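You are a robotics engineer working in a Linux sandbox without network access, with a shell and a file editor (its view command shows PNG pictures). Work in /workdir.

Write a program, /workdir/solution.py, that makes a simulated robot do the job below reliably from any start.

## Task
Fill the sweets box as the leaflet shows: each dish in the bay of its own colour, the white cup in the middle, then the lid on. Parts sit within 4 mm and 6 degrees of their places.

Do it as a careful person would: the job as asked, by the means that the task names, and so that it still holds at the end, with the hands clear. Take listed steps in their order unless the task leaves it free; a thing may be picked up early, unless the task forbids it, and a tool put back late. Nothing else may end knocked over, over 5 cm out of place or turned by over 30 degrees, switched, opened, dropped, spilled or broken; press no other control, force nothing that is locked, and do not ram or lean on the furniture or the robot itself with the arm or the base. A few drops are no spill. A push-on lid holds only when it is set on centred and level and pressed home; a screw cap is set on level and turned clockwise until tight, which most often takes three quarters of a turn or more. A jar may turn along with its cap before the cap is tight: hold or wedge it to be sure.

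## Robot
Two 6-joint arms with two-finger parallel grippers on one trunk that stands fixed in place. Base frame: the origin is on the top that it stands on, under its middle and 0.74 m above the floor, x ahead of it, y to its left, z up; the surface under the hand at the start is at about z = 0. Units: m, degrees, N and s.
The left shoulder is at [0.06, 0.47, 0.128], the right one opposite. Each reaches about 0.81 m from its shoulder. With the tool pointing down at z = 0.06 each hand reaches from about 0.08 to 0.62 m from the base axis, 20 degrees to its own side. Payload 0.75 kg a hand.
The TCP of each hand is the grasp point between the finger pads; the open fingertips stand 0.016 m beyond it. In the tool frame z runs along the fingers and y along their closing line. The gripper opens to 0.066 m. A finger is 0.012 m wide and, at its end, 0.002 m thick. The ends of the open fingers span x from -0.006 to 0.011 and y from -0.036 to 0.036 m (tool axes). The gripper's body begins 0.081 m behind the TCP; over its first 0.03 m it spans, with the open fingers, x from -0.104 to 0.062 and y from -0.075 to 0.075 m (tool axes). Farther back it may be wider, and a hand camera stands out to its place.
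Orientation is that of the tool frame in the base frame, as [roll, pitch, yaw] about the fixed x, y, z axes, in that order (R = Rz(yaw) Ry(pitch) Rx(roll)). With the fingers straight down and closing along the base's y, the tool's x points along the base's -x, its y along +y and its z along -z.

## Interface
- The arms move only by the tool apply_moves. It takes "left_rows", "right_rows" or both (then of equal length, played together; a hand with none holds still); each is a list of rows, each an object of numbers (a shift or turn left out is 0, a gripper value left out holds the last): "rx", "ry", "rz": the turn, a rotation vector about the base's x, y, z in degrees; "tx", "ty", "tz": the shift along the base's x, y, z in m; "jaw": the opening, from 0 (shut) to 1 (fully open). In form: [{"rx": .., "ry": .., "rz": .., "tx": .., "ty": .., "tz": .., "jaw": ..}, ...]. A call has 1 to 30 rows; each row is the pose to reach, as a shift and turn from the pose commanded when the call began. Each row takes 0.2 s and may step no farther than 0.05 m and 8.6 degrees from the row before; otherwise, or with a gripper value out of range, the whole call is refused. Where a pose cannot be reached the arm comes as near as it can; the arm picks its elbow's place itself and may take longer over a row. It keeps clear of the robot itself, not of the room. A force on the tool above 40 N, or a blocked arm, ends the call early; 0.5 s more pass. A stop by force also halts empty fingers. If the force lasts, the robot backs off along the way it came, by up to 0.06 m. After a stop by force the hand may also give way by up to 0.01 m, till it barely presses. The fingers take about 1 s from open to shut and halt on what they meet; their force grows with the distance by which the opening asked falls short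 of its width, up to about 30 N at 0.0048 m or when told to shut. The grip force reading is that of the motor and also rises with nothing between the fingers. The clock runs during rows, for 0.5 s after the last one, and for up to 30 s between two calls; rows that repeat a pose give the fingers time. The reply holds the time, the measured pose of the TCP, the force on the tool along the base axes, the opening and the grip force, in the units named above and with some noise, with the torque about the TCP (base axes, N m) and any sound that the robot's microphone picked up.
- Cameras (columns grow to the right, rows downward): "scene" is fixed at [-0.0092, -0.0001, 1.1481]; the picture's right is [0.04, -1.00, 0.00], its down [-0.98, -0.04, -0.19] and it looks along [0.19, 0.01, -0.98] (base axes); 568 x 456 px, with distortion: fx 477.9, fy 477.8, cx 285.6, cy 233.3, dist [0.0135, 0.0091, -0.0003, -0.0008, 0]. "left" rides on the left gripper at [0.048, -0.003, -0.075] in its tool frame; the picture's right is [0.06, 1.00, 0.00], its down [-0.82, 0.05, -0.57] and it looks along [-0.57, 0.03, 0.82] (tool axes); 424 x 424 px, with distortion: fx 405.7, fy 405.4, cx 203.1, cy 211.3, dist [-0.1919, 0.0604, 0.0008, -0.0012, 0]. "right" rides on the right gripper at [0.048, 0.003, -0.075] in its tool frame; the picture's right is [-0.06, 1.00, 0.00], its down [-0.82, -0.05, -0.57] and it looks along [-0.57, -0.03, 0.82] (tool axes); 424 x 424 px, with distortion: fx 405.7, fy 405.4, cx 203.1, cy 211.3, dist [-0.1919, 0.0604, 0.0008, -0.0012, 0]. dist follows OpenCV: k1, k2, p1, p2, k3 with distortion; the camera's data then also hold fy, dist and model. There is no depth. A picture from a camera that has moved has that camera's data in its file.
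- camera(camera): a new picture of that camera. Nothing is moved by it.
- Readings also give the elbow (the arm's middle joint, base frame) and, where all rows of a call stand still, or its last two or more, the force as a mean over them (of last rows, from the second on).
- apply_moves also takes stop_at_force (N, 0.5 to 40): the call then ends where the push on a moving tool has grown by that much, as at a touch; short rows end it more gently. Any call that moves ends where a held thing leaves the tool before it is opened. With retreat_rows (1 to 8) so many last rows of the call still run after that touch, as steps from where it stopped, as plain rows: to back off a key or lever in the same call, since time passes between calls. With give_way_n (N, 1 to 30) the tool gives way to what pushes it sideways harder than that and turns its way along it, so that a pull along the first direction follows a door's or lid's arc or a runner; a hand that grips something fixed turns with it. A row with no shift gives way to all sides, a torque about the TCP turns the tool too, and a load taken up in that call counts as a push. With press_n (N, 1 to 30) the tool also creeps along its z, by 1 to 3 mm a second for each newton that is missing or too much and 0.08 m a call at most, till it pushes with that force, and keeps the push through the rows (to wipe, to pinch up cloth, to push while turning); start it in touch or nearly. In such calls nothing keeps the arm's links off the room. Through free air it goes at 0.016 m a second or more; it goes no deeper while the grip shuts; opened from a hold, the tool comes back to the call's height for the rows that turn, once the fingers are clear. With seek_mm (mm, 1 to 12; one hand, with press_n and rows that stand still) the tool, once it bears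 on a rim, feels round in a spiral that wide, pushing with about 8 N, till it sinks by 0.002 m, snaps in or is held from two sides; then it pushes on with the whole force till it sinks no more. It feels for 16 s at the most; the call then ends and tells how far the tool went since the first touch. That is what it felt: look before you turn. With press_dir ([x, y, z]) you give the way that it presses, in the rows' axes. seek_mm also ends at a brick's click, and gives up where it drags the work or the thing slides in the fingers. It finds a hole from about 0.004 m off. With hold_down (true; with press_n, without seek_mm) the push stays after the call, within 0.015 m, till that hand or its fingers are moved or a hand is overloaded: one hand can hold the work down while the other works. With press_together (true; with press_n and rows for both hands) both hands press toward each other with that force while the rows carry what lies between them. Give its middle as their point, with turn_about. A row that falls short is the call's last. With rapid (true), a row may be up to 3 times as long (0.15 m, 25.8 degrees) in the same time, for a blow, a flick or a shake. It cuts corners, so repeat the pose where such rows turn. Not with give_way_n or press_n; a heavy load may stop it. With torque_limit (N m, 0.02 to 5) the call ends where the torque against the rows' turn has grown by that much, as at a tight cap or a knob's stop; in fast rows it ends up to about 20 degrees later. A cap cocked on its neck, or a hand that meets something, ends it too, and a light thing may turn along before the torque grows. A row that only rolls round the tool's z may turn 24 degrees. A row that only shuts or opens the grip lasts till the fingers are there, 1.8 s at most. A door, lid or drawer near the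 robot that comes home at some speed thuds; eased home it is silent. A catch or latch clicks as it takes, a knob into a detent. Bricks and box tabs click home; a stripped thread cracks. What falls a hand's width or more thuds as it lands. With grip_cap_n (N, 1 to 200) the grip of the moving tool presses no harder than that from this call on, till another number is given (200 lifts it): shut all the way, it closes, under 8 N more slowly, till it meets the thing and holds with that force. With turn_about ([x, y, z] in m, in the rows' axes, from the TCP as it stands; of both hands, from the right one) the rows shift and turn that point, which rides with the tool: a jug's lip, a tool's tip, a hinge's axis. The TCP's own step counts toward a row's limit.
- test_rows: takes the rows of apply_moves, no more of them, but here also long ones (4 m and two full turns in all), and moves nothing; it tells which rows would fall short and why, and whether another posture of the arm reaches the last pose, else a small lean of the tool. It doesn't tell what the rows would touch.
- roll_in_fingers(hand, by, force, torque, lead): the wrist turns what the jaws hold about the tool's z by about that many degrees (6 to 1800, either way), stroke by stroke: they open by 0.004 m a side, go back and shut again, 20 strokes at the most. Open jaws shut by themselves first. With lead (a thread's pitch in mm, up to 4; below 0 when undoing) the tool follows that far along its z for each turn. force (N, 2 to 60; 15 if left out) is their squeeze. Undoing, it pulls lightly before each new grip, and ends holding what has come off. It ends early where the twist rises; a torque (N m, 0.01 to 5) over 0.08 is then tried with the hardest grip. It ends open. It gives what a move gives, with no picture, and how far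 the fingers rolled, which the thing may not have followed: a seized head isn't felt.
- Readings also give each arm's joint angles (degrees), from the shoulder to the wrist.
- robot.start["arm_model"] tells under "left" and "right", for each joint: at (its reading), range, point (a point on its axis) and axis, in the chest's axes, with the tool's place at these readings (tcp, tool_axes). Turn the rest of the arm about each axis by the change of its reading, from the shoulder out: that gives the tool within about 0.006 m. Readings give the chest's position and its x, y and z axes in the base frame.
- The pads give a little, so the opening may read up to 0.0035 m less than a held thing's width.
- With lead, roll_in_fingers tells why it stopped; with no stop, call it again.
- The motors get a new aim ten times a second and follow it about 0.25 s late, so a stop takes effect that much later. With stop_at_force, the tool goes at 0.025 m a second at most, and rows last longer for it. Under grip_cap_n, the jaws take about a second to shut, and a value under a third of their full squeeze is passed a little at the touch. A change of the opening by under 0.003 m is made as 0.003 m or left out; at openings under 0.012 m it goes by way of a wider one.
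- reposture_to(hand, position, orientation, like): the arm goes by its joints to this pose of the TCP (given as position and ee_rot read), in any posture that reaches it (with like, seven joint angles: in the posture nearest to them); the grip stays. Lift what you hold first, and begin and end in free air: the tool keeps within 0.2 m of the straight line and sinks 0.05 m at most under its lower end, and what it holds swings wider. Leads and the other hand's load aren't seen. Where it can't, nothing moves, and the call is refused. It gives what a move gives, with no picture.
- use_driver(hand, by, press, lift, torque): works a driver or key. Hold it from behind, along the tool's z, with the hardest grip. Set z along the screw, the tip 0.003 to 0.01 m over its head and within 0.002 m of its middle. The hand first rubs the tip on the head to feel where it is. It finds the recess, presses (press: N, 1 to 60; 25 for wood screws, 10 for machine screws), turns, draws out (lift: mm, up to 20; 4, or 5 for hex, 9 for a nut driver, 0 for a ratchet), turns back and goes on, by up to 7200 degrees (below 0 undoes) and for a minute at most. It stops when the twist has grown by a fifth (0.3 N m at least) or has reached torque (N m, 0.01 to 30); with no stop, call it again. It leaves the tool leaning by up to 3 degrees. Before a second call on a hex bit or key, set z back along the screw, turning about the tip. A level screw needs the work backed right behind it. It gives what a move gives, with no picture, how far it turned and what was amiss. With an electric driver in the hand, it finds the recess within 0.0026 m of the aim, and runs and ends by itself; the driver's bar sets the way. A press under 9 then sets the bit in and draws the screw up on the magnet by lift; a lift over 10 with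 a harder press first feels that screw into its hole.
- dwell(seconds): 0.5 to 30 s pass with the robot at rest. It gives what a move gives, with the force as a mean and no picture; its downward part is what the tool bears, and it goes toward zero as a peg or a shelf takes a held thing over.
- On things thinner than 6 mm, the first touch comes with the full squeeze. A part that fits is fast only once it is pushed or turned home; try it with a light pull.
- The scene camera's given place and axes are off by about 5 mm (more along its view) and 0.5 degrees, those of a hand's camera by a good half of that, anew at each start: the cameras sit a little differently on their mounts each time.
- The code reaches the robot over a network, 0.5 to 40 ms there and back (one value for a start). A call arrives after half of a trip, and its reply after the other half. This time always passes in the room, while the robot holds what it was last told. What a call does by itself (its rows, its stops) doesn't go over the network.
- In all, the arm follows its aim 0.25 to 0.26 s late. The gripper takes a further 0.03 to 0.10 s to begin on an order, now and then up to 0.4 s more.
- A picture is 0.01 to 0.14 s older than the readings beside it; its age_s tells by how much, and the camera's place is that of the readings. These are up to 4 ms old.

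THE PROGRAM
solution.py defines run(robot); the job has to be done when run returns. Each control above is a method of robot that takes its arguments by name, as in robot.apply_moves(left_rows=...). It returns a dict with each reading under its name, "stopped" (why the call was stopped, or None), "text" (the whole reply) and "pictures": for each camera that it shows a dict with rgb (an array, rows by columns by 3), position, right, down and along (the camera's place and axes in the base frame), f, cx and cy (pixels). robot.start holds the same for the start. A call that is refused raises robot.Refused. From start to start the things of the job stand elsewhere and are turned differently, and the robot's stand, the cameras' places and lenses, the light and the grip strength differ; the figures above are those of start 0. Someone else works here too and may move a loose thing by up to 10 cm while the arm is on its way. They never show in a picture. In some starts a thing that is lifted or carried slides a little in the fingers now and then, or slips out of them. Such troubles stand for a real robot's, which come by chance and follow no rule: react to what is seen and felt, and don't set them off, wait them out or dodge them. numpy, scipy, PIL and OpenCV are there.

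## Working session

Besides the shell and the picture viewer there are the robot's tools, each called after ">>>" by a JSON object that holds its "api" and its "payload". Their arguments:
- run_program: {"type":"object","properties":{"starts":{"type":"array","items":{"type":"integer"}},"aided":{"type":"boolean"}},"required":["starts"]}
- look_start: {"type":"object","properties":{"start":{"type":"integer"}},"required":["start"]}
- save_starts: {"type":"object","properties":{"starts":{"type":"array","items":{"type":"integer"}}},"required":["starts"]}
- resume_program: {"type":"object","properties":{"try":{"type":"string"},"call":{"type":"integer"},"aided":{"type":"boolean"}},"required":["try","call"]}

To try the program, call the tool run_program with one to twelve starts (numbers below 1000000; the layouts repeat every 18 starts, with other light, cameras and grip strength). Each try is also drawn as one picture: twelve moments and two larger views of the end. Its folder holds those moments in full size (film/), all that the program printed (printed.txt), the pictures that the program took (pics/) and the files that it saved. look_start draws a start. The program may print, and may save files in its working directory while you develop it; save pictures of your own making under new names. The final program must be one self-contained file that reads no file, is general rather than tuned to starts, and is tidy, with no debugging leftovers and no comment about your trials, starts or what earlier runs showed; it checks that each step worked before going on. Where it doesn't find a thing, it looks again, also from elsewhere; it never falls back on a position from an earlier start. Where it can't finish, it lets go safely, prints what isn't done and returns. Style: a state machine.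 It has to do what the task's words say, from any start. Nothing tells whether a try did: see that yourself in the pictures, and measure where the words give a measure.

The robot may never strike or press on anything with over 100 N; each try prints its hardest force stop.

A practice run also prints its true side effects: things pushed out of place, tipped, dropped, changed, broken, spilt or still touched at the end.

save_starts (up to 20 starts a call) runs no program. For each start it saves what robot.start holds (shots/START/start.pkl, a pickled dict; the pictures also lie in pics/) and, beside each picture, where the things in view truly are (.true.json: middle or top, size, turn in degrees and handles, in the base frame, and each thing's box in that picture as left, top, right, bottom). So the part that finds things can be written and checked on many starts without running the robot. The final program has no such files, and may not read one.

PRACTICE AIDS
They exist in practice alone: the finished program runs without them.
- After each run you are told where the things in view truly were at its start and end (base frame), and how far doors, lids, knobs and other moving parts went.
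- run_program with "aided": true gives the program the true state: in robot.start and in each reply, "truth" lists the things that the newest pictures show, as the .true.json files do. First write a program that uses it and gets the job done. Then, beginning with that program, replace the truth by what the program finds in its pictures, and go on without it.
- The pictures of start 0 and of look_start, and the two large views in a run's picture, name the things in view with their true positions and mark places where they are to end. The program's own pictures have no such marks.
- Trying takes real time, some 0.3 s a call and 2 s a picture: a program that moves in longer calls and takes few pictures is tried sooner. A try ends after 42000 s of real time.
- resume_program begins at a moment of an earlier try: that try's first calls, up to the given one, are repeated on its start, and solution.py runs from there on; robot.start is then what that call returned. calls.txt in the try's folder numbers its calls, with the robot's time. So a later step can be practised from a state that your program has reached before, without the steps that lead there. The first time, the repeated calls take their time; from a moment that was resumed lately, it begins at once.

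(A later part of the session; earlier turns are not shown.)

```bash
cd /workdir; cat dev/p3_fit.py
```

```text
from p2_shapes import *  #DEV

# ---------------------------------------------------------------- pictures and fitting shapes to them

# Hue (middle, half width; degrees), saturation (from, to) and brightness (from, to) after white balance.
PALETTE = {
    "red": (2, 14, 0.25, 2, 0.42, 2), "red sweets": (0, 360, -1, 0.22, 0.40, 2),
    "blue": (224, 13, 0.18, 2, 0.35, 2), "blue sweets": (43, 10, 0.28, 0.60, 0.40, 2),
    "green": (125, 35, 0.22, 2, 0.25, 2), "green sweets": (26, 9, 0.55, 2, 0.30, 2),
    "purple": (268, 28, 0.14, 2, 0.28, 2), "purple sweets": (46, 14, 0.17, 0.52, 0.35, 2),
    "yellow": (57, 13, 0.38, 2, 0.50, 2), "yellow sweets": (17, 13, 0.30, 2, 0.10, 0.60),
    "pink": (330, 22, 0.12, 0.50, 0.45, 2), "pink sweets": (90, 45, 0.04, 0.26, 0.40, 2),
    "white": (0, 360, -1, 0.16, 0.62, 2), "white sweets": (0, 12, 0.48, 2, 0.18, 2),
    "gold": (51, 16, 0.42, 2, 0.42, 2), "clear": (0, 360, -1, 0.40, 0.20, 2), "dark": (0, 360, -1, 2, -1, 0.27),
    "table": (202, 11, 0.22, 2, 0.30, 2), "board": (40, 11, 0.20, 0.52, 0.38, 2),
    "paper": (0, 360, -1, 0.17, 0.30, 2), "ground": (0, 360, 0.22, 2, 0.25, 2),
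}
TABLE_TINT = np.array([0.72, 1.0, 1.17])


def white_balance(rgb):
    """Channel gains that give the blue table top its usual tint; None if too little of it shows."""
    hue, saturation, value = cv2.split(cv2.cvtColor(np.float32(rgb) / 255, cv2.COLOR_RGB2HSV))
    table = (abs(hue - 200) < 13) & (saturation > 0.2) & (value > 0.4)
    if table.sum() < 8000:
        return None
    tint = np.median(rgb[table], axis=0)
    return TABLE_TINT * tint[1] / tint


def camera_pose(picture):
    return framed([picture["right"], picture["down"], picture["along"]], picture["position"])


class View:
    """A picture with its camera at pose T."""

    def __init__(self, picture, T, gains):
        self.rgb = np.float32(picture["rgb"][..., :3] * np.asarray(gains, float))
        self.hsv = cv2.split(cv2.cvtColor(cv2.GaussianBlur(self.rgb, (0, 0), 0.6) / 255, cv2.COLOR_RGB2HSV))
        self.maps = {}
        self.focal = np.array([picture["f"], picture.get("fy", picture["f"])])
        self.centre = np.array([picture["cx"], picture["cy"]])
        self.dist = np.array(picture.get("dist", np.zeros(5)), float)
        self.T = T
        self.blocked = np.zeros(self.rgb.shape[:2], np.float32)

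    def project(self, points):
        local = carry(inverse(self.T), points)
        depth = np.maximum(local[..., 2], 1e-4)
        x, y = np.clip(local[..., 0] / depth, -2, 2), np.clip(local[..., 1] / depth, -2, 2)
        k1, k2, p1, p2, k3 = self.dist
        r = x * x + y * y
        radial = 1 + r * (k1 + r * (k2 + r * k3))
        bent = np.stack([x * radial + 2 * p1 * x * y + p2 * (r + 2 * x * x),
                         y * radial + 2 * p2 * x * y + p1 * (r + 2 * y * y)], -1)
        return bent * self.focal + self.centre

    def rays(self, pixels):
        flat = ((np.asarray(pixels, float) - self.centre) / self.focal).reshape(-1, 1, 2)
        flat = cv2.undistortPoints(flat, np.eye(3), self.dist).reshape(-1, 2)
        return np.c_[flat, np.ones(len(flat))] @ self.T[:3, :3].T

    def like(self, colour):
        """For each pixel, from 0 to 1, how well it matches a colour of the palette."""
        if colour not in self.maps:
            middle, half, *limits = PALETTE[colour]
            hue, saturation, value = self.hsv
            margins = ((half - abs(wrap(hue - middle))) / 6, (saturation - limits[0]) / 0.1,
                       (limits[1] - saturation) / 0.1, (value - limits[2]) / 0.12, (limits[3] - value) / 0.12)
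            self.maps[colour] = np.float32(np.prod([np.clip(m + 0.5, 0, 1) for m in margins], axis=0))
        return self.maps[colour]

    def behind(self, shape, T, margin=5):
        """This picture without the part that the shape at pose T hides."""
        rows, columns = self.blocked.shape
        grid = np.stack(np.meshgrid(np.arange(1.5, columns, 4), np.arange(1.5, rows, 4)), -1)
        depth = shape.cast(carry(inverse(T), self.T[:3, 3]), self.rays(grid) @ T[:3, :3])[0]
        hidden = cv2.resize(np.float32(np.isfinite(depth).reshape(grid.shape[:2])), None, fx=4, fy=4)
        rest = copy.copy(self)
        rest.blocked = np.maximum(self.blocked, cv2.dilate(hidden[:rows, :columns], np.ones((2 * margin + 1,) * 2)))
        return rest

    def free(self, pixels, margin=2):
        """Which pixels lie in the picture and are not hidden."""
        size = np.array(self.rgb.shape[1::-1])
        inside = np.all((pixels >= margin) & (pixels <= size - 1 - margin), axis=-1)
        return inside & (sample(self.blocked, pixels) < 0.5)


def sample(image, pixels):
    grid = np.asarray(pixels, np.float32)
    flat = grid.reshape(-1, 2)
    rows = -(-max(len(flat), 1) // 1024)
    padded = np.zeros((rows * 1024, 2), np.float32)
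    padded[:len(flat)] = flat
    values = cv2.remap(image, padded.reshape(rows, 1024, 2), None, cv2.INTER_LINEAR, borderMode=cv2.BORDER_REPLICATE)
    return values.reshape(rows * 1024, -1)[:len(flat)].reshape(grid.shape[:-1] + image.shape[2:])


def colour_gap(a, b):
    """How unlike two colours are; shade counts for less than hue. About 1 is a plain difference."""
    d = np.log(a + 20) - np.log(b + 20)
    shade = d.mean(-1)
    return np.sqrt((shade / 0.3) ** 2 + (norm(d - shade[..., None]) / 0.16) ** 2)


PLAIN = ("pad", "rim", "band", "disc", "finger")    # kinds of face whose name begins with their colour


def telling(face, other):
    """How well a face's colour marks its border with another face; 0 if it doesn't."""
    kind = face.split()[-1]
    if face == other:
        return 0
    if kind in PLAIN:
        return 3
    if kind == "wall":
        return 2 if other != "sweets" else 0
    return 1 if (face, other) == ("lacquer", "around") else 0


def outline(view, shape, T, spacing=5.0):
    """Points on the shape's edges that show, each with its normal in the picture and the face behind that."""
    ends = view.project(carry(T, shape.edges))
    counts = np.clip(norm(ends[:, 1] - ends[:, 0]) / spacing, 1, 80).astype(int)
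    edge = np.repeat(np.arange(len(counts)), counts)
    along = np.concatenate([(np.arange(n) + 0.5) / n for n in counts])[:, None]
    run = shape.edges[edge, 1] - shape.edges[edge, 0]
    points = shape.edges[edge, 0] + along * run
    pixels = view.project(carry(T, points))
    tangent = view.project(carry(T, points + 0.01 * run)) - pixels
    keep = view.free(pixels, 4) & (norm(tangent) > 1e-4)
    points, pixels, tangent, edge = points[keep], pixels[keep], tangent[keep], edge[keep]
    normals = np.c_[-tangent[:, 1], tangent[:, 0]] / norm(tangent)[:, None]
    if not len(points):
        return points, normals, np.zeros(0, object), edge
    eye = carry(inverse(T), view.T[:3, 3])
    shown = shape.cast(eye, points - eye)[0] > 1 - 0.0004 / norm(points - eye)
    points, pixels, normals, edge = points[shown], pixels[shown], normals[shown], edge[shown]
    if not len(points):
        return points, normals, np.zeros(0, object), edge
    back, front = (shape.cast(eye, view.rays(pixels + side * normals) @ T[:3, :3])[1] for side in (-0.3, 0.3))
    rank = np.array([[telling(a, b), telling(b, a)] for a, b in zip(back, front)])
    flip, keep = rank[:, 1] > rank[:, 0], rank.max(1) > 0
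    normals[flip] *= -1
    return points[keep], normals[keep], np.where(flip, front, back)[keep], edge[keep]


def weighted_median(values, weights):
    order = np.argsort(values, axis=0)
    middle = (np.cumsum(weights[order], axis=0) < weights.sum() / 2).sum(0)
    return np.take_along_axis(values, order, 0)[middle, np.arange(values.shape[1])]


def find_edges(view, pixels, normals, faces, edge, reach):
    """For each point, how far along its normal the border of its face lies (NaN where none shows)."""
    steps = np.arange(-reach - 2, reach + 2.01, 0.5)
    tangents = np.c_[-normals[:, 1], normals[:, 0]]
    line = pixels[:, None] + steps[:, None] * normals[:, None]
    profile = sum(sample(view.rgb, line + s * tangents[:, None]) for s in (-1.3, 0, 1.3)) / 3
    own = np.zeros((len(pixels), 3))
    nearness = np.exp(-0.5 * ((steps + 1.5) / (reach / 3)) ** 2)
    groups = np.array([f if f.split()[-1] in ("pad", "rim") else f"{f} {e}" for f, e in zip(faces, edge)])
    for group in set(groups):
        members = groups == group
        colour, *_, kind = faces[members][0].split() * 2
        if kind in PLAIN:
            weights = (sample(view.like(colour), line[members]) + 0.02) * nearness
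            own[members] = weighted_median(profile[members].reshape(-1, 3), weights.ravel())
        else:
            own[members] = np.median(profile[members, int(2 * reach) + 1], axis=0)
    contrast = norm(profile[:, 2:] - profile[:, :-2])
    middle, before, after = contrast[:, 3:-3], contrast[:, 2:-4], contrast[:, 4:-2]
    offsets = steps[4:-4]
    alike = np.exp(-0.5 * colour_gap(profile[:, 1:-7], own[:, None]) ** 2)
    unlike = 1 - np.exp(-2 * colour_gap(profile[:, 7:-1], own[:, None]) ** 2)
    yellowness = np.log((profile[..., :2].mean(-1) + 20) / (profile[..., 2] + 20))
    gilded = np.array([f.startswith("gold") for f in faces])[:, None]
    border = np.where(gilded, np.clip((yellowness[:, 1:-7] - yellowness[:, 7:-1]) / 0.25, 0, 1), alike * np.sqrt(unlike))
    score = np.sqrt(np.minimum(middle, 40) / 40) * border * np.exp(-0.5 * (offsets / reach) ** 2)
    score *= (middle >= before) & (middle > after) & (middle > 6) & view.free(line[:, 4:-4])
    best, index = score.argmax(1), np.arange(len(score))
    a, b, c = before[index, best], middle[index, best], after[index, best]
    offset = offsets[best] + 0.25 * (a - c) / np.minimum(a - 2 * b + c, -1e-6)
    return np.where(score[index, best] > 0.12, offset, np.nan)


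class Fit:
    def __init__(self, T, share=0.0, count=0, spread=None):
        self.T, self.share, self.count, self.merit = T, share, count, share * count
        self.spread = np.full(6, np.inf) if spread is None else spread


def fit(view, shape, T, reaches=(8, 5, 3, 2), trust=(0.02, 8.0)):
    """Pull the shape's edges onto those in the picture; `trust` is how far off (m, degrees) T may be."""
    first = T
    prior = np.diag(np.concatenate([np.broadcast_to(t, 3) for t in trust]) ** -2.0)
    nudges = np.diag([1e-4] * 3 + [0.05] * 3)
    for reach in reaches:
        points, normals, faces, edge = outline(view, shape, T)
        if len(points) < 12:
            return Fit(T)
        pixels = view.project(carry(T, points))
        offsets = find_edges(view, pixels, normals, faces, edge, reach)
        found = np.isfinite(offsets)
        if found.sum() < 12:
            return Fit(T)
        points, normals = points[found], normals[found]
        goal = (pixels[found] * normals).sum(1) + offsets[found]

        def miss(V):
            return (view.project(carry(V, points)) * normals).sum(1) - goal

        slopes = np.array([(miss(T @ pose(n[:3], n[3:])) - miss(T)) / n.sum() for n in nudges]).T
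        for width in np.geomspace(reach / 2, max(0.5, reach / 6), 5):
            error = miss(T)
            weights = 1 / (1 + (error / width) ** 2) ** 2
            drift = inverse(first) @ T
            sureness = slopes.T @ (slopes * weights[:, None]) + prior
            step = -np.linalg.solve(sureness, slopes.T @ (weights * error) + prior @ np.r_[drift[:3, 3], turn_of(drift)])
            T = T @ pose(step[:3], step[3:])
    good = int((abs(miss(T)) < 1.0).sum())
    result = Fit(T, good / len(found), good, np.sqrt(np.diag(np.linalg.inv(sureness))))
    result.debug = (points, normals, goal, miss(T), faces[found], edge[found])  #DEV
    return result


def search(view, shape, around, reach, yaws, cell=0.0025, keep=1):
    """Where the shape's coloured marks match best, level at the height of `around`: [(score, pose)]."""
    extent = max(norm(points[:, :2]).max() for _, points in shape.marks) + 2 * cell
    half = int(np.ceil(extent / cell))
    xs, ys = (around[k] + np.arange(-n - half, n + half + 1) * cell
              for k, n in enumerate(np.ceil(np.broadcast_to(reach, 2) / cell)))
    plane = np.stack(np.meshgrid(xs, ys, indexing="ij"), -1)
    layers = []
    for colour, points in shape.marks:
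        pixels = view.project(np.dstack([plane, np.full(plane.shape[:2], around[2] + points[:, 2].mean())]))
        layer = np.where(view.free(pixels), sample(view.like(colour), pixels), 0.15)
        layers.append(cv2.GaussianBlur(np.float32(layer), (0, 0), 0.0015 / cell))
    best, best_yaw = 0, 0
    for yaw in yaws:
        score = 0
        for layer, (_, points) in zip(layers, shape.marks):
            kernel = np.zeros((2 * half + 1,) * 2, np.float32)
            np.add.at(kernel, tuple(np.rint(carry(yawed(yaw), points)[:, :2].T / cell).astype(int) + half), 1 / len(points))
            score = score + np.log(np.maximum(cv2.matchTemplate(layer, kernel, cv2.TM_CCORR), 0.02))
        score = np.exp(score / len(layers))
        best_yaw, best = np.where(score > best, yaw, best_yaw), np.maximum(score, best)
    found = []
    for _ in range(keep):
        i, j = np.unravel_index(best.argmax(), best.shape)
        found.append((float(best[i, j]), yawed(best_yaw[i, j], (xs[i + half], ys[j + half], around[2]))))
        cv2.circle(best, (int(j), int(i)), int(0.035 / cell), 0, -1)
    return found


def colour_match(view, shape, T):
    """How well the shape's marks show their colours at pose T, from 0 to 1."""
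    scores = []
    for colour, points in shape.marks:
        pixels = view.project(carry(T, points))
        pixels = pixels[view.free(pixels)]
        if len(pixels):
            scores.append(max(sample(view.like(colour), pixels).mean(), 0.02))
    return float(np.exp(np.mean(np.log(scores)))) if scores else 0.0


def genuine(view, name, shape, result):
    """Whether a fit shows enough of the thing's edges, and its own colours rather than another dish's."""
    if result.share < (0.6 if name in ("lid", "box") else 0.72) or result.count < 45:
        return False
    own = colour_match(view, shape, result.T)
    rivals = COLOURS if name in COLOURS else ()
    return own > 0.25 and all(colour_match(view, SHAPES[rival], result.T) <= own for rival in rivals)


def locate(view, name, shape, around, reach):
    """Search for a thing about a point and fit its shape, also from leaning starts; None if it doesn't show."""
    best = Fit(None)
    leans = [(0, 0, 0)] + [carry(yawed(yaw), (6 if name == "lid" else 13, 0, 0)) for yaw in range(0, 360, 60)]
    for score, T in search(view, shape, around, reach, np.arange(0, shape.period, 4 + shape.period / 60), keep=2):
        for lean in leans[:1 if name == "box" else None] if score > 0.25 else ():
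            rough = fit(view, shape, T @ pose(turn=lean), (14, 8), (0.02, (1.0, 1.0, 10.0)))
            result = fit(view, shape, rough.T, (8, 5, 3, 2))
            if result.merit > best.merit and genuine(view, name, shape, result):
                best = result
            if best.share > 0.92:
                return best
    return best if best.count else None


def track(view, name, shape, T, trust):
    """Fit a thing that should be near pose T, trying round about if it isn't; None if it doesn't show."""
    best = Fit(T)
    for shift in np.vstack([np.zeros(3), at(hexagon(0.005), 0), at(hexagon(0.011), 0) @ yawed(30)[:3, :3]]):
        result = fit(view, shape, fit(view, shape, shifted(T, shift), (12, 7), trust).T, (5, 3, 2), trust)
        if result.merit > best.merit:
            best = result
        if best.share > 0.8 and best.count >= 45:
            return best
    other = locate(view, name, shape, T[:3, 3], 0.04)
    if other and other.merit > 1.15 * best.merit:
        return other
    return best if genuine(view, name, shape, best) else other
```

```bash
cd /workdir; cat dev/p4_hand.py dev/p5_plan.py
```

```text
from p3_fit import *  #DEV
LOG = []  #DEV

# ---------------------------------------------------------------- the arms

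DOWN = np.diag([-1.0, 1.0, -1.0, 1.0])    # the tool pointing down, its camera looking toward +x
WRIST = np.array([0.0, 0.0, -0.2])
REACH = 0.598                             # from shoulder to wrist, the elbow still a little bent
JOINTS = [0, 1, 3, 4, 5, 6]
PLAY = np.array([0.15, 0.8, 0.05, 0.12, 0.2, 0.15])    # degrees by which a moving joint trails its aim
ROW_KEYS = ("tx", "ty", "tz", "rx", "ry", "rz")


class Stopped(Exception):
    """A move ended early."""


class Hand:
    """An arm with its gripper and camera."""

    def __init__(self, robot, side):
        self.robot, self.side, self.reading = robot, side, robot.start
        model = robot.start["arm_model"][side]
        chest = framed(robot.start["chest axes"], robot.start["chest position"])
        self.model_angles = np.array(model["at"])[JOINTS]
        self.pivots = carry(chest, model["point"])[JOINTS]
        self.axes = (np.array(model["axis"]) @ chest[:3, :3].T)[JOINTS]
        self.shoulder = self.pivots[1]
        self.lag = np.zeros(6)
        self.skew = np.zeros(3)    # the true attitude against the reading, in axes that turn with the arm
        self.offset = np.zeros(3)  # the true position against the reading
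        self.mount = inverse(self.read_pose) @ camera_pose(robot.start["pictures"][side])
        self.gains = []

    @property
    def read_pose(self):
        turn = Rotation.from_euler("xyz", self.reading[self.side + "_ee_rot"], degrees=True)
        return pose(self.reading[self.side + "_position"], turn.as_rotvec(degrees=True))

    @property
    def T(self):
        return self.corrected(self.read_pose, 1)

    @property
    def joints(self):
        return np.array(self.reading[self.side + "_joint angles"])[JOINTS]

    @property
    def opening(self):
        return self.reading[self.side + "_width"]

    def arm(self, T):
        """From the shoulder to the wrist, with the tool at pose T."""
        return carry(self.corrected(T, -1), WRIST) - self.shoulder

    def corrected(self, T, sign):
        """From a pose as read to the true one (sign 1), or back (sign -1)."""
        heading = bearing(carry(T, WRIST) - self.shoulder)
        V = pose(turn=sign * carry(yawed(heading), self.skew)) @ T
        V[:3, 3] = T[:3, 3] + sign * self.offset
        return V

    def jacobian(self):
        T, tcp, columns = np.eye(4), self.read_pose[:3, 3], []
        for pivot, axis, angle in zip(self.pivots, self.axes, self.joints - self.model_angles):
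            turn = T[:3, :3] @ axis
            columns.append(np.r_[np.radians(np.cross(turn, tcp - carry(T, pivot))), turn])
            T = T @ pose(pivot, axis * angle) @ pose(-pivot)
        return np.array(columns).T

    def polar(self, T):
        """A pose as heading and radius from the shoulder, height, yaw against the heading, and lean."""
        offset, yaw = T[:3, 3] - self.shoulder, yaw_of(T @ DOWN)
        lean = turn_of(inverse(yawed(yaw) @ DOWN) @ T)
        return np.r_[bearing(offset), norm(offset[:2]), T[2, 3], wrap(yaw - bearing(offset)), lean]

    def from_polar(self, polar):
        heading, radius, height, yaw, *lean = polar
        return yawed(heading, self.shoulder * (1, 1, 0)) @ yawed(yaw, (radius, 0, height)) @ DOWN @ pose(turn=lean)

    def reachable(self, T):
        """The pose, drawn toward the shoulder as far as the arm's length demands."""
        arm = self.arm(T)
        excess = norm(arm[:2]) - np.sqrt((REACH + 0.004) ** 2 - arm[2] ** 2)
        return shifted(T, -max(excess, 0) * arm * (1, 1, 0) / norm(arm[:2]))

    def arc(self, A, B, shares, pull=0.0):
        """Poses on the way round the shoulder from A to B, drawn in by `pull` in the middle."""
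        a, b = self.polar(A), self.polar(B)
        inward = np.eye(7)[1] * pull
        return [self.reachable(self.from_polar(a + (b - a) * t - inward * np.sin(np.pi * t))) for t in shares]

    def send(self, steps, jaw=None):
        rows = [dict(zip(ROW_KEYS, map(float, step))) for step in steps]
        if jaw is not None:
            rows = [dict(row, jaw=float(np.clip(jaw / FULL_OPENING, 0, 1))) for row in rows]
        self.reading = self.robot.apply_moves(**{self.side + "_rows": rows})
        LOG.append(("move", self.side, rows[-1], len(rows), {k: v for k, v in self.reading.items() if k != "truth"}))  #DEV
        if self.reading["stopped"]:
            raise Stopped(self.reading["stopped"])

    def move(self, goal, pull=0.0, pace=0.03):
        """Go to a pose with a soft start and stop. Short moves also take up the play of the joints."""
        start = self.T
        samples = self.arc(start, goal, np.linspace(0, 1, 9), pull)
        length, turn = np.sum([[norm(part) for part in gap(*pair)] for pair in zip(samples, samples[1:])], axis=0)
        count = int(1.6 * max(length / pace, turn / 8)) + 2
        if count > 30:
            self.move(samples[4], pace=pace)
            return self.move(goal, pace=pace)
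        shares = (1 - np.cos(np.linspace(0, np.pi, count + 1)[1:])) / 2
        path = self.arc(start, goal, shares, pull)
        steps = np.array([np.concatenate(gap(self.read_pose, self.corrected(T, -1))) for T in path])
        jacobian, before, aim = self.jacobian(), self.joints, np.zeros(6)
        if length < 0.08 and turn < 25:
            wanted = np.linalg.lstsq(jacobian, steps[-1], rcond=None)[0]
            if abs(wanted[1]) < 0.7 and wanted[1] * self.lag[1] <= 0.1:
                # The shoulder has the most play: rather lean a little than turn it back.
                weights = np.array([2000] * 3 + [1] * 3)
                wanted = np.linalg.lstsq(jacobian * (1, 0, 1, 1, 1, 1) * weights[:, None], steps[-1] * weights, rcond=None)[0]
                steps = np.outer(shares, jacobian @ wanted)
            slack = np.where(abs(wanted) > 0.03, PLAY * np.sign(wanted) - self.lag, 0)
            steps, aim = steps + jacobian @ slack, wanted + slack
        self.send(steps)
        moved = self.joints - before
        self.lag = np.where(abs(moved) > 0.15 + PLAY / 5, PLAY * np.sign(moved), np.clip(self.lag + aim, -PLAY, PLAY))
        LOG.append(("goal", self.side, start, goal, self.T, moved, aim))  #DEV

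    def rise(self, height):
        if self.T[2, 3] < height - 0.008:
            self.move(shifted(self.T, (height - self.T[2, 3]) * UP), pace=0.02)

    def set_jaw(self, opening):
        self.send(np.zeros((2, 6)), opening)

    def look(self):
        """A picture from the hand's camera, without the part that its fingers hide."""
        return self.raw_view().behind(fingers_shape(self.opening), self.T)

    def raw_view(self):
        picture = self.robot.camera(camera=self.side)["pictures"][self.side]
        gains = white_balance(picture["rgb"])
        if gains is not None:
            self.gains.append(gains)
        view = View(picture, self.T @ self.mount, np.median(self.gains or [np.ones(3)], axis=0))
        view.index = len(LOG)  #DEV
        LOG.append(("pic", self.side, picture, view.T, np.median(self.gains or [np.ones(3)], axis=0), self.T, self.opening))  #DEV
        return view

    def calibrate_mount(self):
        """Find the camera's true place on the gripper from how it sees the fingers."""
        result = fit(self.raw_view(), fingers_shape(self.opening), self.T, (35, 20, 10, 5, 3, 2), (0.004, 0.3))
        note("mount", self.side, round(result.share, 2), result.count, gap(self.T, result.T)[0] * 1000)  #DEV
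        if result.share < 0.8:
            return False
        self.mount = inverse(result.T) @ self.T @ self.mount
        return True

    def calibrate_skew(self, first, second):
        """Correct the attitude from two sights (hand's pose, box's pose) of the level, resting box."""
        travel = (second[0] - first[0])[:2, 3]
        seeming = travel - (second[1] - first[1])[:2, 3]
        turn = np.degrees(np.cross((first[1] + second[1])[:3, 2] / 2, UP))
        turn[2] = wrap(bearing(travel) - bearing(seeming))
        note("skew", self.side, turn, norm(seeming) * 1000, norm(travel) * 1000)  #DEV
        if abs(norm(seeming) - norm(travel)) > 0.008 or norm(turn) > 12:
            return False
        self.skew = self.skew + carry(yawed(-bearing(self.arm(self.T))), turn)
        return True


def note(*items):  #DEV
    text = " ".join(str(np.round(i, 1).tolist()) if isinstance(i, np.ndarray) else f"{i:.2f}" if isinstance(i, float) else str(i) for i in items)  #DEV
    LOG.append(("note", text))  #DEV
from p4_hand import *  #DEV

# ---------------------------------------------------------------- where the hands can go, and how to take a part

GRIP_DEPTH = 0.0095       # of the fingertips under a rim
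KNOB_GRIP = 0.011         # of the fingertips over the lid's plate
POLE_RADIUS = 0.03        # the trunk's pole at the origin
IMPOSSIBLE = 1000.0


def hand_points(opening):
    """Points on the fingers and on the gripper's body, with the room that each wants round it."""
    fingers = [tip + (root - tip) * share for tip, root in (finger(opening, 1), finger(opening, -1))
               for share in (0, 0.1, 0.2, 0.35, 0.5, 0.75, 1)]
    body = dots(np.array([[-0.104, -0.035], [-0.02, -0.075], [0.062, -0.075], [0.062, 0.075], [-0.02, 0.075],
                          [-0.104, 0.035]]), 0.04)
    points = np.vstack(fingers + [at(body, -0.081), at(body, -0.14), at(hexagon(0.04), -0.24)])
    return points, np.where(points[:, 2] < -0.06, 0.012, 0.001)


OPEN_HAND = hand_points(FULL_OPENING)


def grasps(name):
    """The poses of the tool, in the part's frame, that hold it: [(cost, pose)]."""
    height = KNOB_GRIP if name == "lid" else -GRIP_DEPTH
    return [(abs(pitch / 16) ** 2 + abs(roll) / 2,
             yawed(yaw, height * UP) @ DOWN @ pose(turn=(roll, pitch, 0)) @ pose(-FINGERTIP))
            for yaw in range(90, 450, 180 if name in COLOURS else 60)
            for pitch in (0, -8, 8, -16, 16, -24, 24) for roll in (0, -6, 6)]


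def seats(name):
    """The part's right poses in the box's frame."""
    return [SEATS[name] @ yawed(yaw) for yaw in range(0, 360, SHAPES[name].period)]


class Plan:
    """Which hand takes a part by which grasp, and to which seat in the box or spot on the table."""

    def __init__(self, cost, hand=None, grasp=None, seat=None, spot=None):
        self.cost, self.hand, self.grasp, self.seat, self.spot = cost, hand, grasp, seat, spot


class Room:
    """What has been seen of the things on the table."""

    def __init__(self):
        self.poses, self.seated, self.overviews = {}, {}, []

    def box(self, without=None):
        """The box's shape with the dishes that sit in it."""
        inside = {name: T for name, T in self.seated.items() if name not in (without, "lid")}
        shape = box_shape(inside)
        for name, T in inside.items():
            shape = shape.plus(SHAPES[name], T)
        return shape

    def put(self, name, T):
        self.poses[name] = T
        if name == "box":
            self.poses.update({part: T @ seat for part, seat in self.seated.items()})

    def clearance(self, points, ignore=()):
        """For each point, about how far it is from the nearest thing."""
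        gaps = norm(points[:, :2]) - POLE_RADIUS
        for name, T in self.poses.items():
            if name not in ignore:
                hull = SHAPES[name].hull @ inverse(T)
                gaps = np.minimum(gaps, (points @ hull[:, :3].T + hull[:, 3]).max(1))
        return gaps

    def room_for(self, T, ignore=()):
        points, margins = OPEN_HAND
        return (self.clearance(carry(T, points), ignore) - margins).min()

    def strain(self, hand, T, ignore=()):
        """How awkward it is for the hand to come down to a pose."""
        stretch = norm(hand.arm(shifted(T, 0.02 * UP)))
        if not 0.17 < stretch < REACH:
            return IMPOSSIBLE
        roll = abs(wrap(yaw_of(T @ DOWN) - bearing(hand.arm(T))))
        if roll > 155:
            return IMPOSSIBLE
        return (max(stretch - 0.575, 0) / 0.012 + max(roll - 90, 0) / 90
                + (max(0.005 - self.room_for(T, ignore), 0) / 0.004) ** 2)

    def bare(self, points):
        """For each point, how surely it is plain table top."""
        sights = [sample(view.like("table"), pixels) * view.free(pixels)
                  for view in self.overviews for pixels in [view.project(points)]]
        return np.max(sights, axis=0)

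    def plan(self, hands, name):
        """The easiest way to seat a part; where no one hand can, to a spot from which the other can go on."""
        inside = ("box", name) + tuple(self.seated)
        picks, places = [], []
        for hand in hands:
            for cost, grasp in grasps(name):
                picks.append(Plan(cost + self.strain(hand, self.poses[name] @ grasp, (name,)), hand, grasp))
                ends = [(self.strain(hand, self.poses["box"] @ seat @ grasp, inside), seat) for seat in seats(name)]
                end, seat = min(ends, key=lambda option: option[0])
                places.append(Plan(cost + end, hand, grasp, seat))
                places[-1].whole = picks[-1].cost + end
        direct = min(places, key=lambda option: option.whole)
        direct = Plan(direct.whole, direct.hand, direct.grasp, direct.seat)
        if direct.cost < 4:
            return direct
        return min(direct, self.relay(name, picks, places), key=lambda option: option.cost)

    def relay(self, name, picks, places):
        """The easiest way to a free spot on the table from which one of the later `places` can go on."""
        def easiest(options, spot):
            return min(((option.cost + self.strain(option.hand, spot @ option.grasp, (name,)), option)
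                        for option in options), key=lambda pair: pair[0])

        picks, places = (sorted(options, key=lambda option: option.cost)[:6] for options in (picks, places))
        footprint = at(patch(hexagon(norm(SHAPES[name].corners[:, :2]).max())), 0)
        best = Plan(IMPOSSIBLE)
        for x, y in itertools.product(np.arange(0.10, 0.5, 0.02), np.arange(-0.4, 0.4, 0.02)):
            room = self.clearance(footprint + (x, y, 0.012), (name,)).min()
            if room < 0.003:
                continue
            base = 3 + max(0.025 - room, 0) / 0.015 + 12 * (1 - self.bare(footprint + (x, y, 0)).mean())
            for yaw in range(0, 360, 30) if base < best.cost else ():
                spot = yawed(yaw, (x, y, HEIGHTS[name]))
                cost, pick = easiest(picks, spot)
                if base + cost < best.cost:
                    cost += base + easiest(places, spot)[0]
                    if cost < best.cost:
                        best = Plan(cost, pick.hand, pick.grasp, spot=spot)
        return best

    def viewpoint(self, hand, target, distance, yaw=0):
        """A free pose from which the hand's camera has the target between its fingers; None if there is none."""
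        sight = carry(hand.mount, distance * np.array([0, -0.14, 1]))
        heading = bearing(target - hand.shoulder)
        for pitch, turn in itertools.product((0, -15, -30), (0, 35, -35, 70, -70, 110, -110)):
            T = yawed(heading + yaw + turn, target) @ DOWN @ pose(turn=(0, pitch, 0)) @ pose(-sight)
            polar = hand.polar(T)
            if norm(hand.arm(T)) < REACH - 0.01 and polar[1] > 0.16 and abs(polar[3]) < 155 and self.room_for(T) > 0.01:
                return T
        return None

    def route(self, hand, goal, height, load=np.zeros((0, 3)), ignore=()):
        """The lowest clear way to a pose: (height, pull toward the shoulder)."""
        points = np.vstack([OPEN_HAND[0], load])
        ways = []
        for lift, pull in itertools.product((0, 0.03, 0.06), (0, 0.05, 0.1, 0.15)):
            ends = [shifted(T, max(height + lift - T[2, 3], 0) * UP) for T in (hand.T, goal)]
            room = min(self.clearance(carry(T, points), ignore).min()
                       for T in hand.arc(*ends, np.linspace(0.1, 0.9, 14), pull))
            ways.append((min(room, 0.02) - 0.01 * lift - 0.001 * pull, height + lift, pull))
            if room >= 0.02:
                break
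        return max(ways)[1:]
```

```bash
cd /workdir; cat dev/p6_job.py
```

```text
from p5_plan import *  #DEV
import pickle, traceback  #DEV

# ---------------------------------------------------------------- the job, as a state machine

MOST_TRIES = 7
LOOK_DISTANCE = 0.28
TRAVEL_HEIGHT = 0.125
CARRY_CLEARANCE = 0.07    # of a carried part's bottom over the table
SWEEP = [np.array([x, y]) for x in (0.14, 0.32, 0.5) for y in np.linspace(-0.42, 0.42, 6)]


def title(name):
    return {"white": "the white cup", "lid": "the lid", "box": "the box"}.get(name, f"the {name} dish")


class Job:
    """Each state is a method that does one step, checks it and returns the next state."""

    def __init__(self, robot):
        self.robot, self.room = robot, Room()
        self.hands = [Hand(robot, side) for side in ("left", "right")]
        self.hand = self.hands[0]
        self.hints, self.tries = {}, dict.fromkeys(PARTS, 0)
        self.name, self.plan = None, None
        self.hold = None    # the carried part's pose in the tool frame

    def run(self):
        state = self.prepare
        while state:
            note("STATE", state.__name__, self.name, self.hand.side, self.hand.reading["time_s"])  #DEV
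            try:
                state = state()
            except (Stopped, self.robot.Refused) as trouble:
                print(f"Interrupted in step '{state.__name__}': {trouble}")
                state = self.recover

    # ------------------------------------------------------------ getting about

    def travel(self, goal):
        hand, height, load, ignore = self.hand, TRAVEL_HEIGHT, np.zeros((0, 3)), ()
        if self.carrying():
            load, ignore = carry(self.hold, SHAPES[self.name].corners), (self.name,)
            height = CARRY_CLEARANCE + goal[2, 3] - carry(goal, load)[:, 2].min()
        height, pull = self.room.route(hand, goal, height, load, ignore)
        hand.rise(height)
        hand.move(shifted(goal, max(height - goal[2, 3], 0) * UP), pull)
        if goal[2, 3] < height - 0.005:
            hand.move(goal, pace=0.02)

    def carrying(self):
        return self.hold is not None and self.hand is self.plan.hand

    def park(self):
        hand = self.hand
        home = hand.from_polar([12 * np.sign(hand.shoulder[1]), 0.21, 0.24, 0, 0, 0, 0])
        if norm(gap(hand.T, home)[0]) > 0.03:
            self.travel(home)

    def use(self, hand):
        if hand is not self.hand:
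            self.park()
            self.hand = hand

    # ------------------------------------------------------------ looking

    def shape(self, name):
        return self.room.box() if name == "box" else SHAPES[name]

    def level(self, name):
        """The height at which a thing's origin usually is."""
        return 0.0 if name == "box" else HEIGHTS[name] + 0.006

    def overview(self):
        self.park()
        picture = self.robot.camera(camera="scene")["pictures"]["scene"]
        gains = white_balance(picture["rgb"])
        LOG.append(("pic", "scene", picture, camera_pose(picture), gains, None, None))  #DEV
        return View(picture, camera_pose(picture), np.ones(3) if gains is None else gains)

    def candidates(self, view, name):
        shape = self.shape(name)
        found = search(view, shape, (0.33, 0, self.level(name)), (0.3, 0.52),
                       np.arange(0, shape.period, 4 + shape.period / 45), 0.003, keep=3)
        return [T[:3, 3] for _, T in found]

    def look_at(self, target, hand=None, yaw=0):
        """Bring a hand's camera over a point and take a picture; None if no hand gets there."""
        def remoteness(other):
            laden = self.hold is not None and other is self.plan.hand
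            return norm((target - other.shoulder)[:2]) - 0.12 * (other is self.hand) + laden

        for hand in [hand] if hand else sorted(self.hands, key=remoteness):
            T = self.room.viewpoint(hand, target, LOOK_DISTANCE, yaw)
            if T is not None:
                self.use(hand)
                self.travel(T)
                view = hand.look()
                return view.behind(SHAPES[self.name], hand.T @ self.hold) if self.carrying() else view
        return None

    def spot(self, view, name, target):
        """Look for a thing in a picture taken from afar, and note where it is."""
        for lift in (0, 0.03) if name in self.room.poses and name != "box" else (0,):
            result = locate(view, name, self.shape(name), np.r_[target[:2], self.level(name) + lift], 0.16)
            if result and -0.025 < result.T[2, 3] - self.level(name) < 0.075:
                note("spot", name, result.share, result.count, result.T[:3, 3] * 1000, yaw_of(result.T), tilt_of(result.T))  #DEV
                LOG.append(("fit", view.index, name, result.T, dict(self.room.seated)))  #DEV
                self.room.put(name, result.T)
                return True
        return False

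    def leads(self, name):
        """Where to look for a thing, and from which side: where it was, where the scene camera suggests, all over."""
        last = self.room.poses[name][:3, 3] if name in self.room.poses else self.hints[name]
        yield last, 0
        yield last, 60
        for place in self.candidates(self.overview(), name):
            yield place, -40
        for place in sorted(SWEEP, key=lambda place: norm(place - last[:2])):
            yield np.r_[place, 0.03], 0

    def sight(self, name):
        for target, yaw in self.leads(name):
            view = self.look_at(target, yaw=yaw)
            if view is None:
                continue
            unseen = [other for other in PARTS if other not in self.room.poses and other != name]
            if unseen:
                self.room.overviews.append(view)
            for other in unseen:
                self.spot(view, other, target)
            if self.spot(view, name, target):
                return True
        return False

    def follow(self, view, name, T, trust):
        """Refine a thing's pose in a picture taken from near; None if it isn't about there."""
        result = track(view, name, self.shape(name), T, trust)
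        if result:  #DEV
            note("track", name, result.share, result.count, "moved", gap(T, result.T)[0] * 1000, gap(T, result.T)[1], "spread", result.spread * [1e3, 1e3, 1e3, 1, 1, 1])  #DEV
            LOG.append(("fit", view.index, name, result.T, dict(self.room.seated)))  #DEV
        else:  #DEV
            note("track", name, "LOST")  #DEV
            LOG.append(("fit", view.index, name, T, dict(self.room.seated)))  #DEV
        return result and result.T

    def watch_load(self, with_box):
        """Renew the carried part's pose in the hand, and the box's. Returns a state if one of them is amiss."""
        hand = self.hand
        view = hand.look()
        held = self.follow(view, self.name, hand.T @ self.hold, (0.003, 3.0)) if self.gripping() else None
        if held is None or norm(gap(held, hand.T @ self.hold)[0]) > 0.025:
            return self.recover
        self.hold = inverse(hand.T) @ held
        if with_box:
            rest = view.behind(SHAPES[self.name], held, 3)
            box = self.follow(rest, "box", self.room.poses["box"], (0.005, (0.7, 0.7, 3.0)))
            if box is None:
                return self.find_box
            self.room.put("box", box)
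        return None

    def gripping(self):
        return 0.6 * self.grip_width() < self.plan.hand.opening < self.grip_width() + 0.006

    def grip_width(self):
        return 2 * KNOB_RADIUS if self.name == "lid" else DISH_WIDTH

    def destination(self):
        return self.plan.spot if self.plan.seat is None else self.room.poses["box"] @ self.plan.seat

    # ------------------------------------------------------------ states

    def prepare(self):
        """Calibrate each hand's camera on its fingers, and take both hands out of the way."""
        for hand in self.hands:
            self.hand = hand
            hand.rise(0.2)
            calibrated = hand.calibrate_mount()
            self.park()
            if not calibrated:
                hand.calibrate_mount()
        return self.survey

    def survey(self):
        """Find the leaflet's stand and a first guess for everything else with the scene camera."""
        view = self.overview()
        self.room.overviews.append(view)
        score, T = search(view, SHAPES["leaflet"], (0.52, 0, 0), (0.12, 0.2), range(-9, 10, 3), 0.004)[0]
        note("leaflet", score, T[:3, 3] * 1000, yaw_of(T))  #DEV
        self.room.put("leaflet", T)
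        self.hints = {name: self.candidates(view, name)[0] for name in ("box",) + PARTS}
        return self.align

    def align(self):
        """Find the box, and true up each hand's attitude on it."""
        if not self.sight("box"):
            return self.finish
        seen = {}
        for hand in sorted(self.hands, key=lambda hand: hand is not self.hand):
            for yaw in (0, 40, -40):
                sights = []
                for side in (-0.045, 0.045):
                    box = self.room.poses["box"][:3, 3]
                    target = box + carry(yawed(bearing(box - hand.shoulder)), (-0.02, side, 0.01))
                    view = self.look_at(target, hand, yaw)
                    if view and self.spot(view, "box", target):
                        sights.append((hand.T, self.room.poses["box"]))
                if len(sights) == 2 and hand.calibrate_skew(*sights) and self.spot(hand.look(), "box", target):
                    seen[hand] = self.room.poses["box"][:3, 3]
                    break
        for hand, place in seen.items():
            offset = np.mean(list(seen.values()), axis=0) * (1, 1, 0) - place
            hand.offset = offset if norm(offset) < 0.02 else offset * UP
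            note("offset", hand.side, offset * 1000)  #DEV
        self.room.put("box", shifted(self.room.poses["box"], self.hand.offset))
        return self.take_stock

    def take_stock(self):
        """Find every part, so that the hands can keep clear of them."""
        for name in sorted(PARTS, key=lambda name: norm(self.hints[name] - self.hand.shoulder)):
            if name not in self.room.poses and not self.sight(name):
                return self.finish
        return self.choose

    def choose(self):
        """Take the parts in the leaflet's order."""
        self.name = next((name for name in PARTS if name not in self.room.seated), None)
        if self.name is None or self.tries[self.name] >= MOST_TRIES:
            return self.finish
        self.tries[self.name] += 1
        self.plan = self.room.plan(self.hands, self.name)
        if self.plan.cost >= IMPOSSIBLE:
            return self.find
        note("plan", self.name, self.plan.hand.side, self.plan.cost, self.plan.hand.polar(self.plan.grasp)[4:], "seat" if self.plan.spot is None else self.plan.spot[:3, 3] * 1000)  #DEV
        return self.approach

    def find(self):
        return self.choose if self.sight(self.name) else self.finish

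    def approach(self):
        """Come down round the part with open fingers, correcting by sight at each stage."""
        name, grasp, planned = self.name, self.plan.grasp, self.room.poses[self.name]
        self.use(self.plan.hand)
        hand = self.hand
        if hand.opening < FULL_OPENING - 0.003:
            hand.set_jaw(FULL_OPENING)
        self.travel(planned @ pose(0.07 * UP) @ grasp @ pose((0.015, 0, 0)))
        stages = [(0.022, 0.0025), (0, 0.002)]
        for _ in range(10):
            T = self.follow(hand.look(), name, self.room.poses[name], (0.006, 3.0))
            if T is None:
                return self.find
            self.room.put(name, T)
            if norm(gap(planned, T)[0]) > 0.025 or norm(gap(planned, T)[1]) > 15:
                hand.rise(TRAVEL_HEIGHT)
                return self.choose
            shift, turn = gap(hand.T, T @ pose(stages[0][0] * UP) @ grasp)
            note("off", stages[0][0], shift * 1000, turn)  #DEV
            if norm(shift[:2]) < stages[0][1] and abs(shift[2]) < 0.0015 + stages[0][0] / 5 and norm(turn) < 2.5:
                stages.pop(0)
                if not stages:
                    return self.grip
            hand.move(T @ pose(stages[0][0] * UP) @ grasp, pace=0.015)
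        return self.choose

    def grip(self):
        """Shut the fingers, lift the part a little and see that it came along."""
        hand = self.hand
        hand.set_jaw(0)
        note("grip", hand.opening * 1000, hand.reading[hand.side + "_grasp_force"])  #DEV
        if not self.gripping():
            return self.recover
        self.hold = inverse(hand.T) @ self.room.poses[self.name]
        hand.move(shifted(hand.T, 0.035 * UP), pace=0.012)
        return self.watch_load(False) or self.deliver

    def deliver(self):
        """Carry the part to over its place."""
        self.use(self.plan.hand)
        self.travel(self.destination() @ pose(0.05 * UP) @ inverse(self.hold))
        return self.watch_load(self.plan.seat is not None) or self.lower

    def find_box(self):
        self.tries[self.name] += 1
        return self.deliver if self.tries[self.name] < MOST_TRIES and self.sight("box") else self.recover

    def lower(self):
        """Bring the part down by stages, lining it up by sight before each."""
        hand = self.hand
        stages = [(0.021, 0.0012), (0.009, 0.0015), (0.001, 0.003)]
        if self.name == "lid":
            stages.insert(0, (0.047, 0.002))
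        if self.plan.seat is None:
            stages = [(0.014, 0.005)]
        for height, tolerance in stages:
            for _ in range(4):
                hand.move(self.destination() @ pose(height * UP) @ inverse(self.hold), pace=0.008)
                trouble = self.watch_load(self.plan.seat is not None)
                if trouble:
                    return trouble
                shift, turn = gap(hand.T @ self.hold, self.destination() @ pose(height * UP))
                note("off", height * 1000, shift * 1000, turn)  #DEV
                if norm(shift[:2]) < tolerance and shift[2] > -0.004 and abs(turn[2]) < 800 * tolerance:
                    break
        return self.set_down

    def set_down(self):
        """Go down in small steps till the part stands, let go and back off."""
        hand, stalls = self.hand, 0
        while stalls < 2 and (hand.T @ self.hold)[2, 3] > self.destination()[2, 3] - 0.01:
            before = hand.T
            hand.move(shifted(before, -0.003 * UP))
            note("down", gap(before, hand.T)[0] * 1000, np.array(hand.reading[hand.side + "_wrist_force"]))  #DEV
            stalls = stalls + 1 if hand.T[2, 3] > before[2, 3] - 0.001 else 0
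        self.room.put(self.name, hand.T @ self.hold)
        hand.set_jaw(self.grip_width() + 0.011)
        self.hold = None
        hand.move(shifted(hand.T, 0.03 * UP), pace=0.012)
        return self.find if self.plan.seat is None else self.inspect

    def inspect(self):
        """See that the part sits in its place."""
        hand, name = self.hand, self.name
        hand.set_jaw(FULL_OPENING)
        hand.move(hand.T @ pose((0.035, 0, -0.06 if name == "lid" else -0.04)))
        view = hand.look()
        T = self.follow(view, name, self.room.poses[name], (0.004, 3.0))
        box = None if T is None else self.follow(view.behind(SHAPES[name], T, 2), "box", self.room.poses["box"], (0.005, 2.0))
        if box is None:
            return self.find
        self.room.put("box", box)
        self.room.put(name, T)
        shift, turn = gap(self.plan.seat, inverse(box) @ T)
        note("SEAT", name, shift * 1000, turn)  #DEV
        if norm(shift) < 0.003 and norm(turn) < 4:
            self.room.seated[name] = inverse(box) @ T
        return self.choose

    def recover(self):
        """After a slip or a stop: put down what is still held, or else open the hand and look for the part anew."""
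        self.use(self.plan.hand)
        self.hand.send(np.zeros((1, 6)))
        if self.hold is not None and self.gripping():
            return self.put_aside
        self.hold = None
        self.hand.set_jaw(FULL_OPENING)
        self.hand.rise(TRAVEL_HEIGHT)
        return self.find

    def put_aside(self):
        """Set the held part down on a free spot of the table."""
        held = [Plan(0, self.hand, inverse(self.hold))]
        self.plan = self.room.relay(self.name, held, held)
        self.travel(self.destination() @ pose(0.025 * UP) @ inverse(self.hold))
        return self.set_down

    def finish(self):
        self.park()
        undone = [title(name) for name in PARTS if name not in self.room.seated]
        print("Not in place: " + ", ".join(undone) if undone else "The box is filled and its lid is on.")


def run(robot):
    job = Job(robot)  #DEV
    LOG.clear()  #DEV
    try:  #DEV
        return job.run()  #DEV
    except Exception:  #DEV
        return traceback.print_exc()  #DEV
    finally:  #DEV
        print("tries", list(job.tries.values()), "t", max(h.reading["time_s"] for h in job.hands))  #DEV
        pickle.dump(LOG, open("log.pkl", "wb"))  #DEV
        open("notes.txt", "w").write("\n".join(f"{i} {e[1]}" for i, e in enumerate(LOG) if e[0] == "note"))  #DEV
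    Job(robot).run()
```

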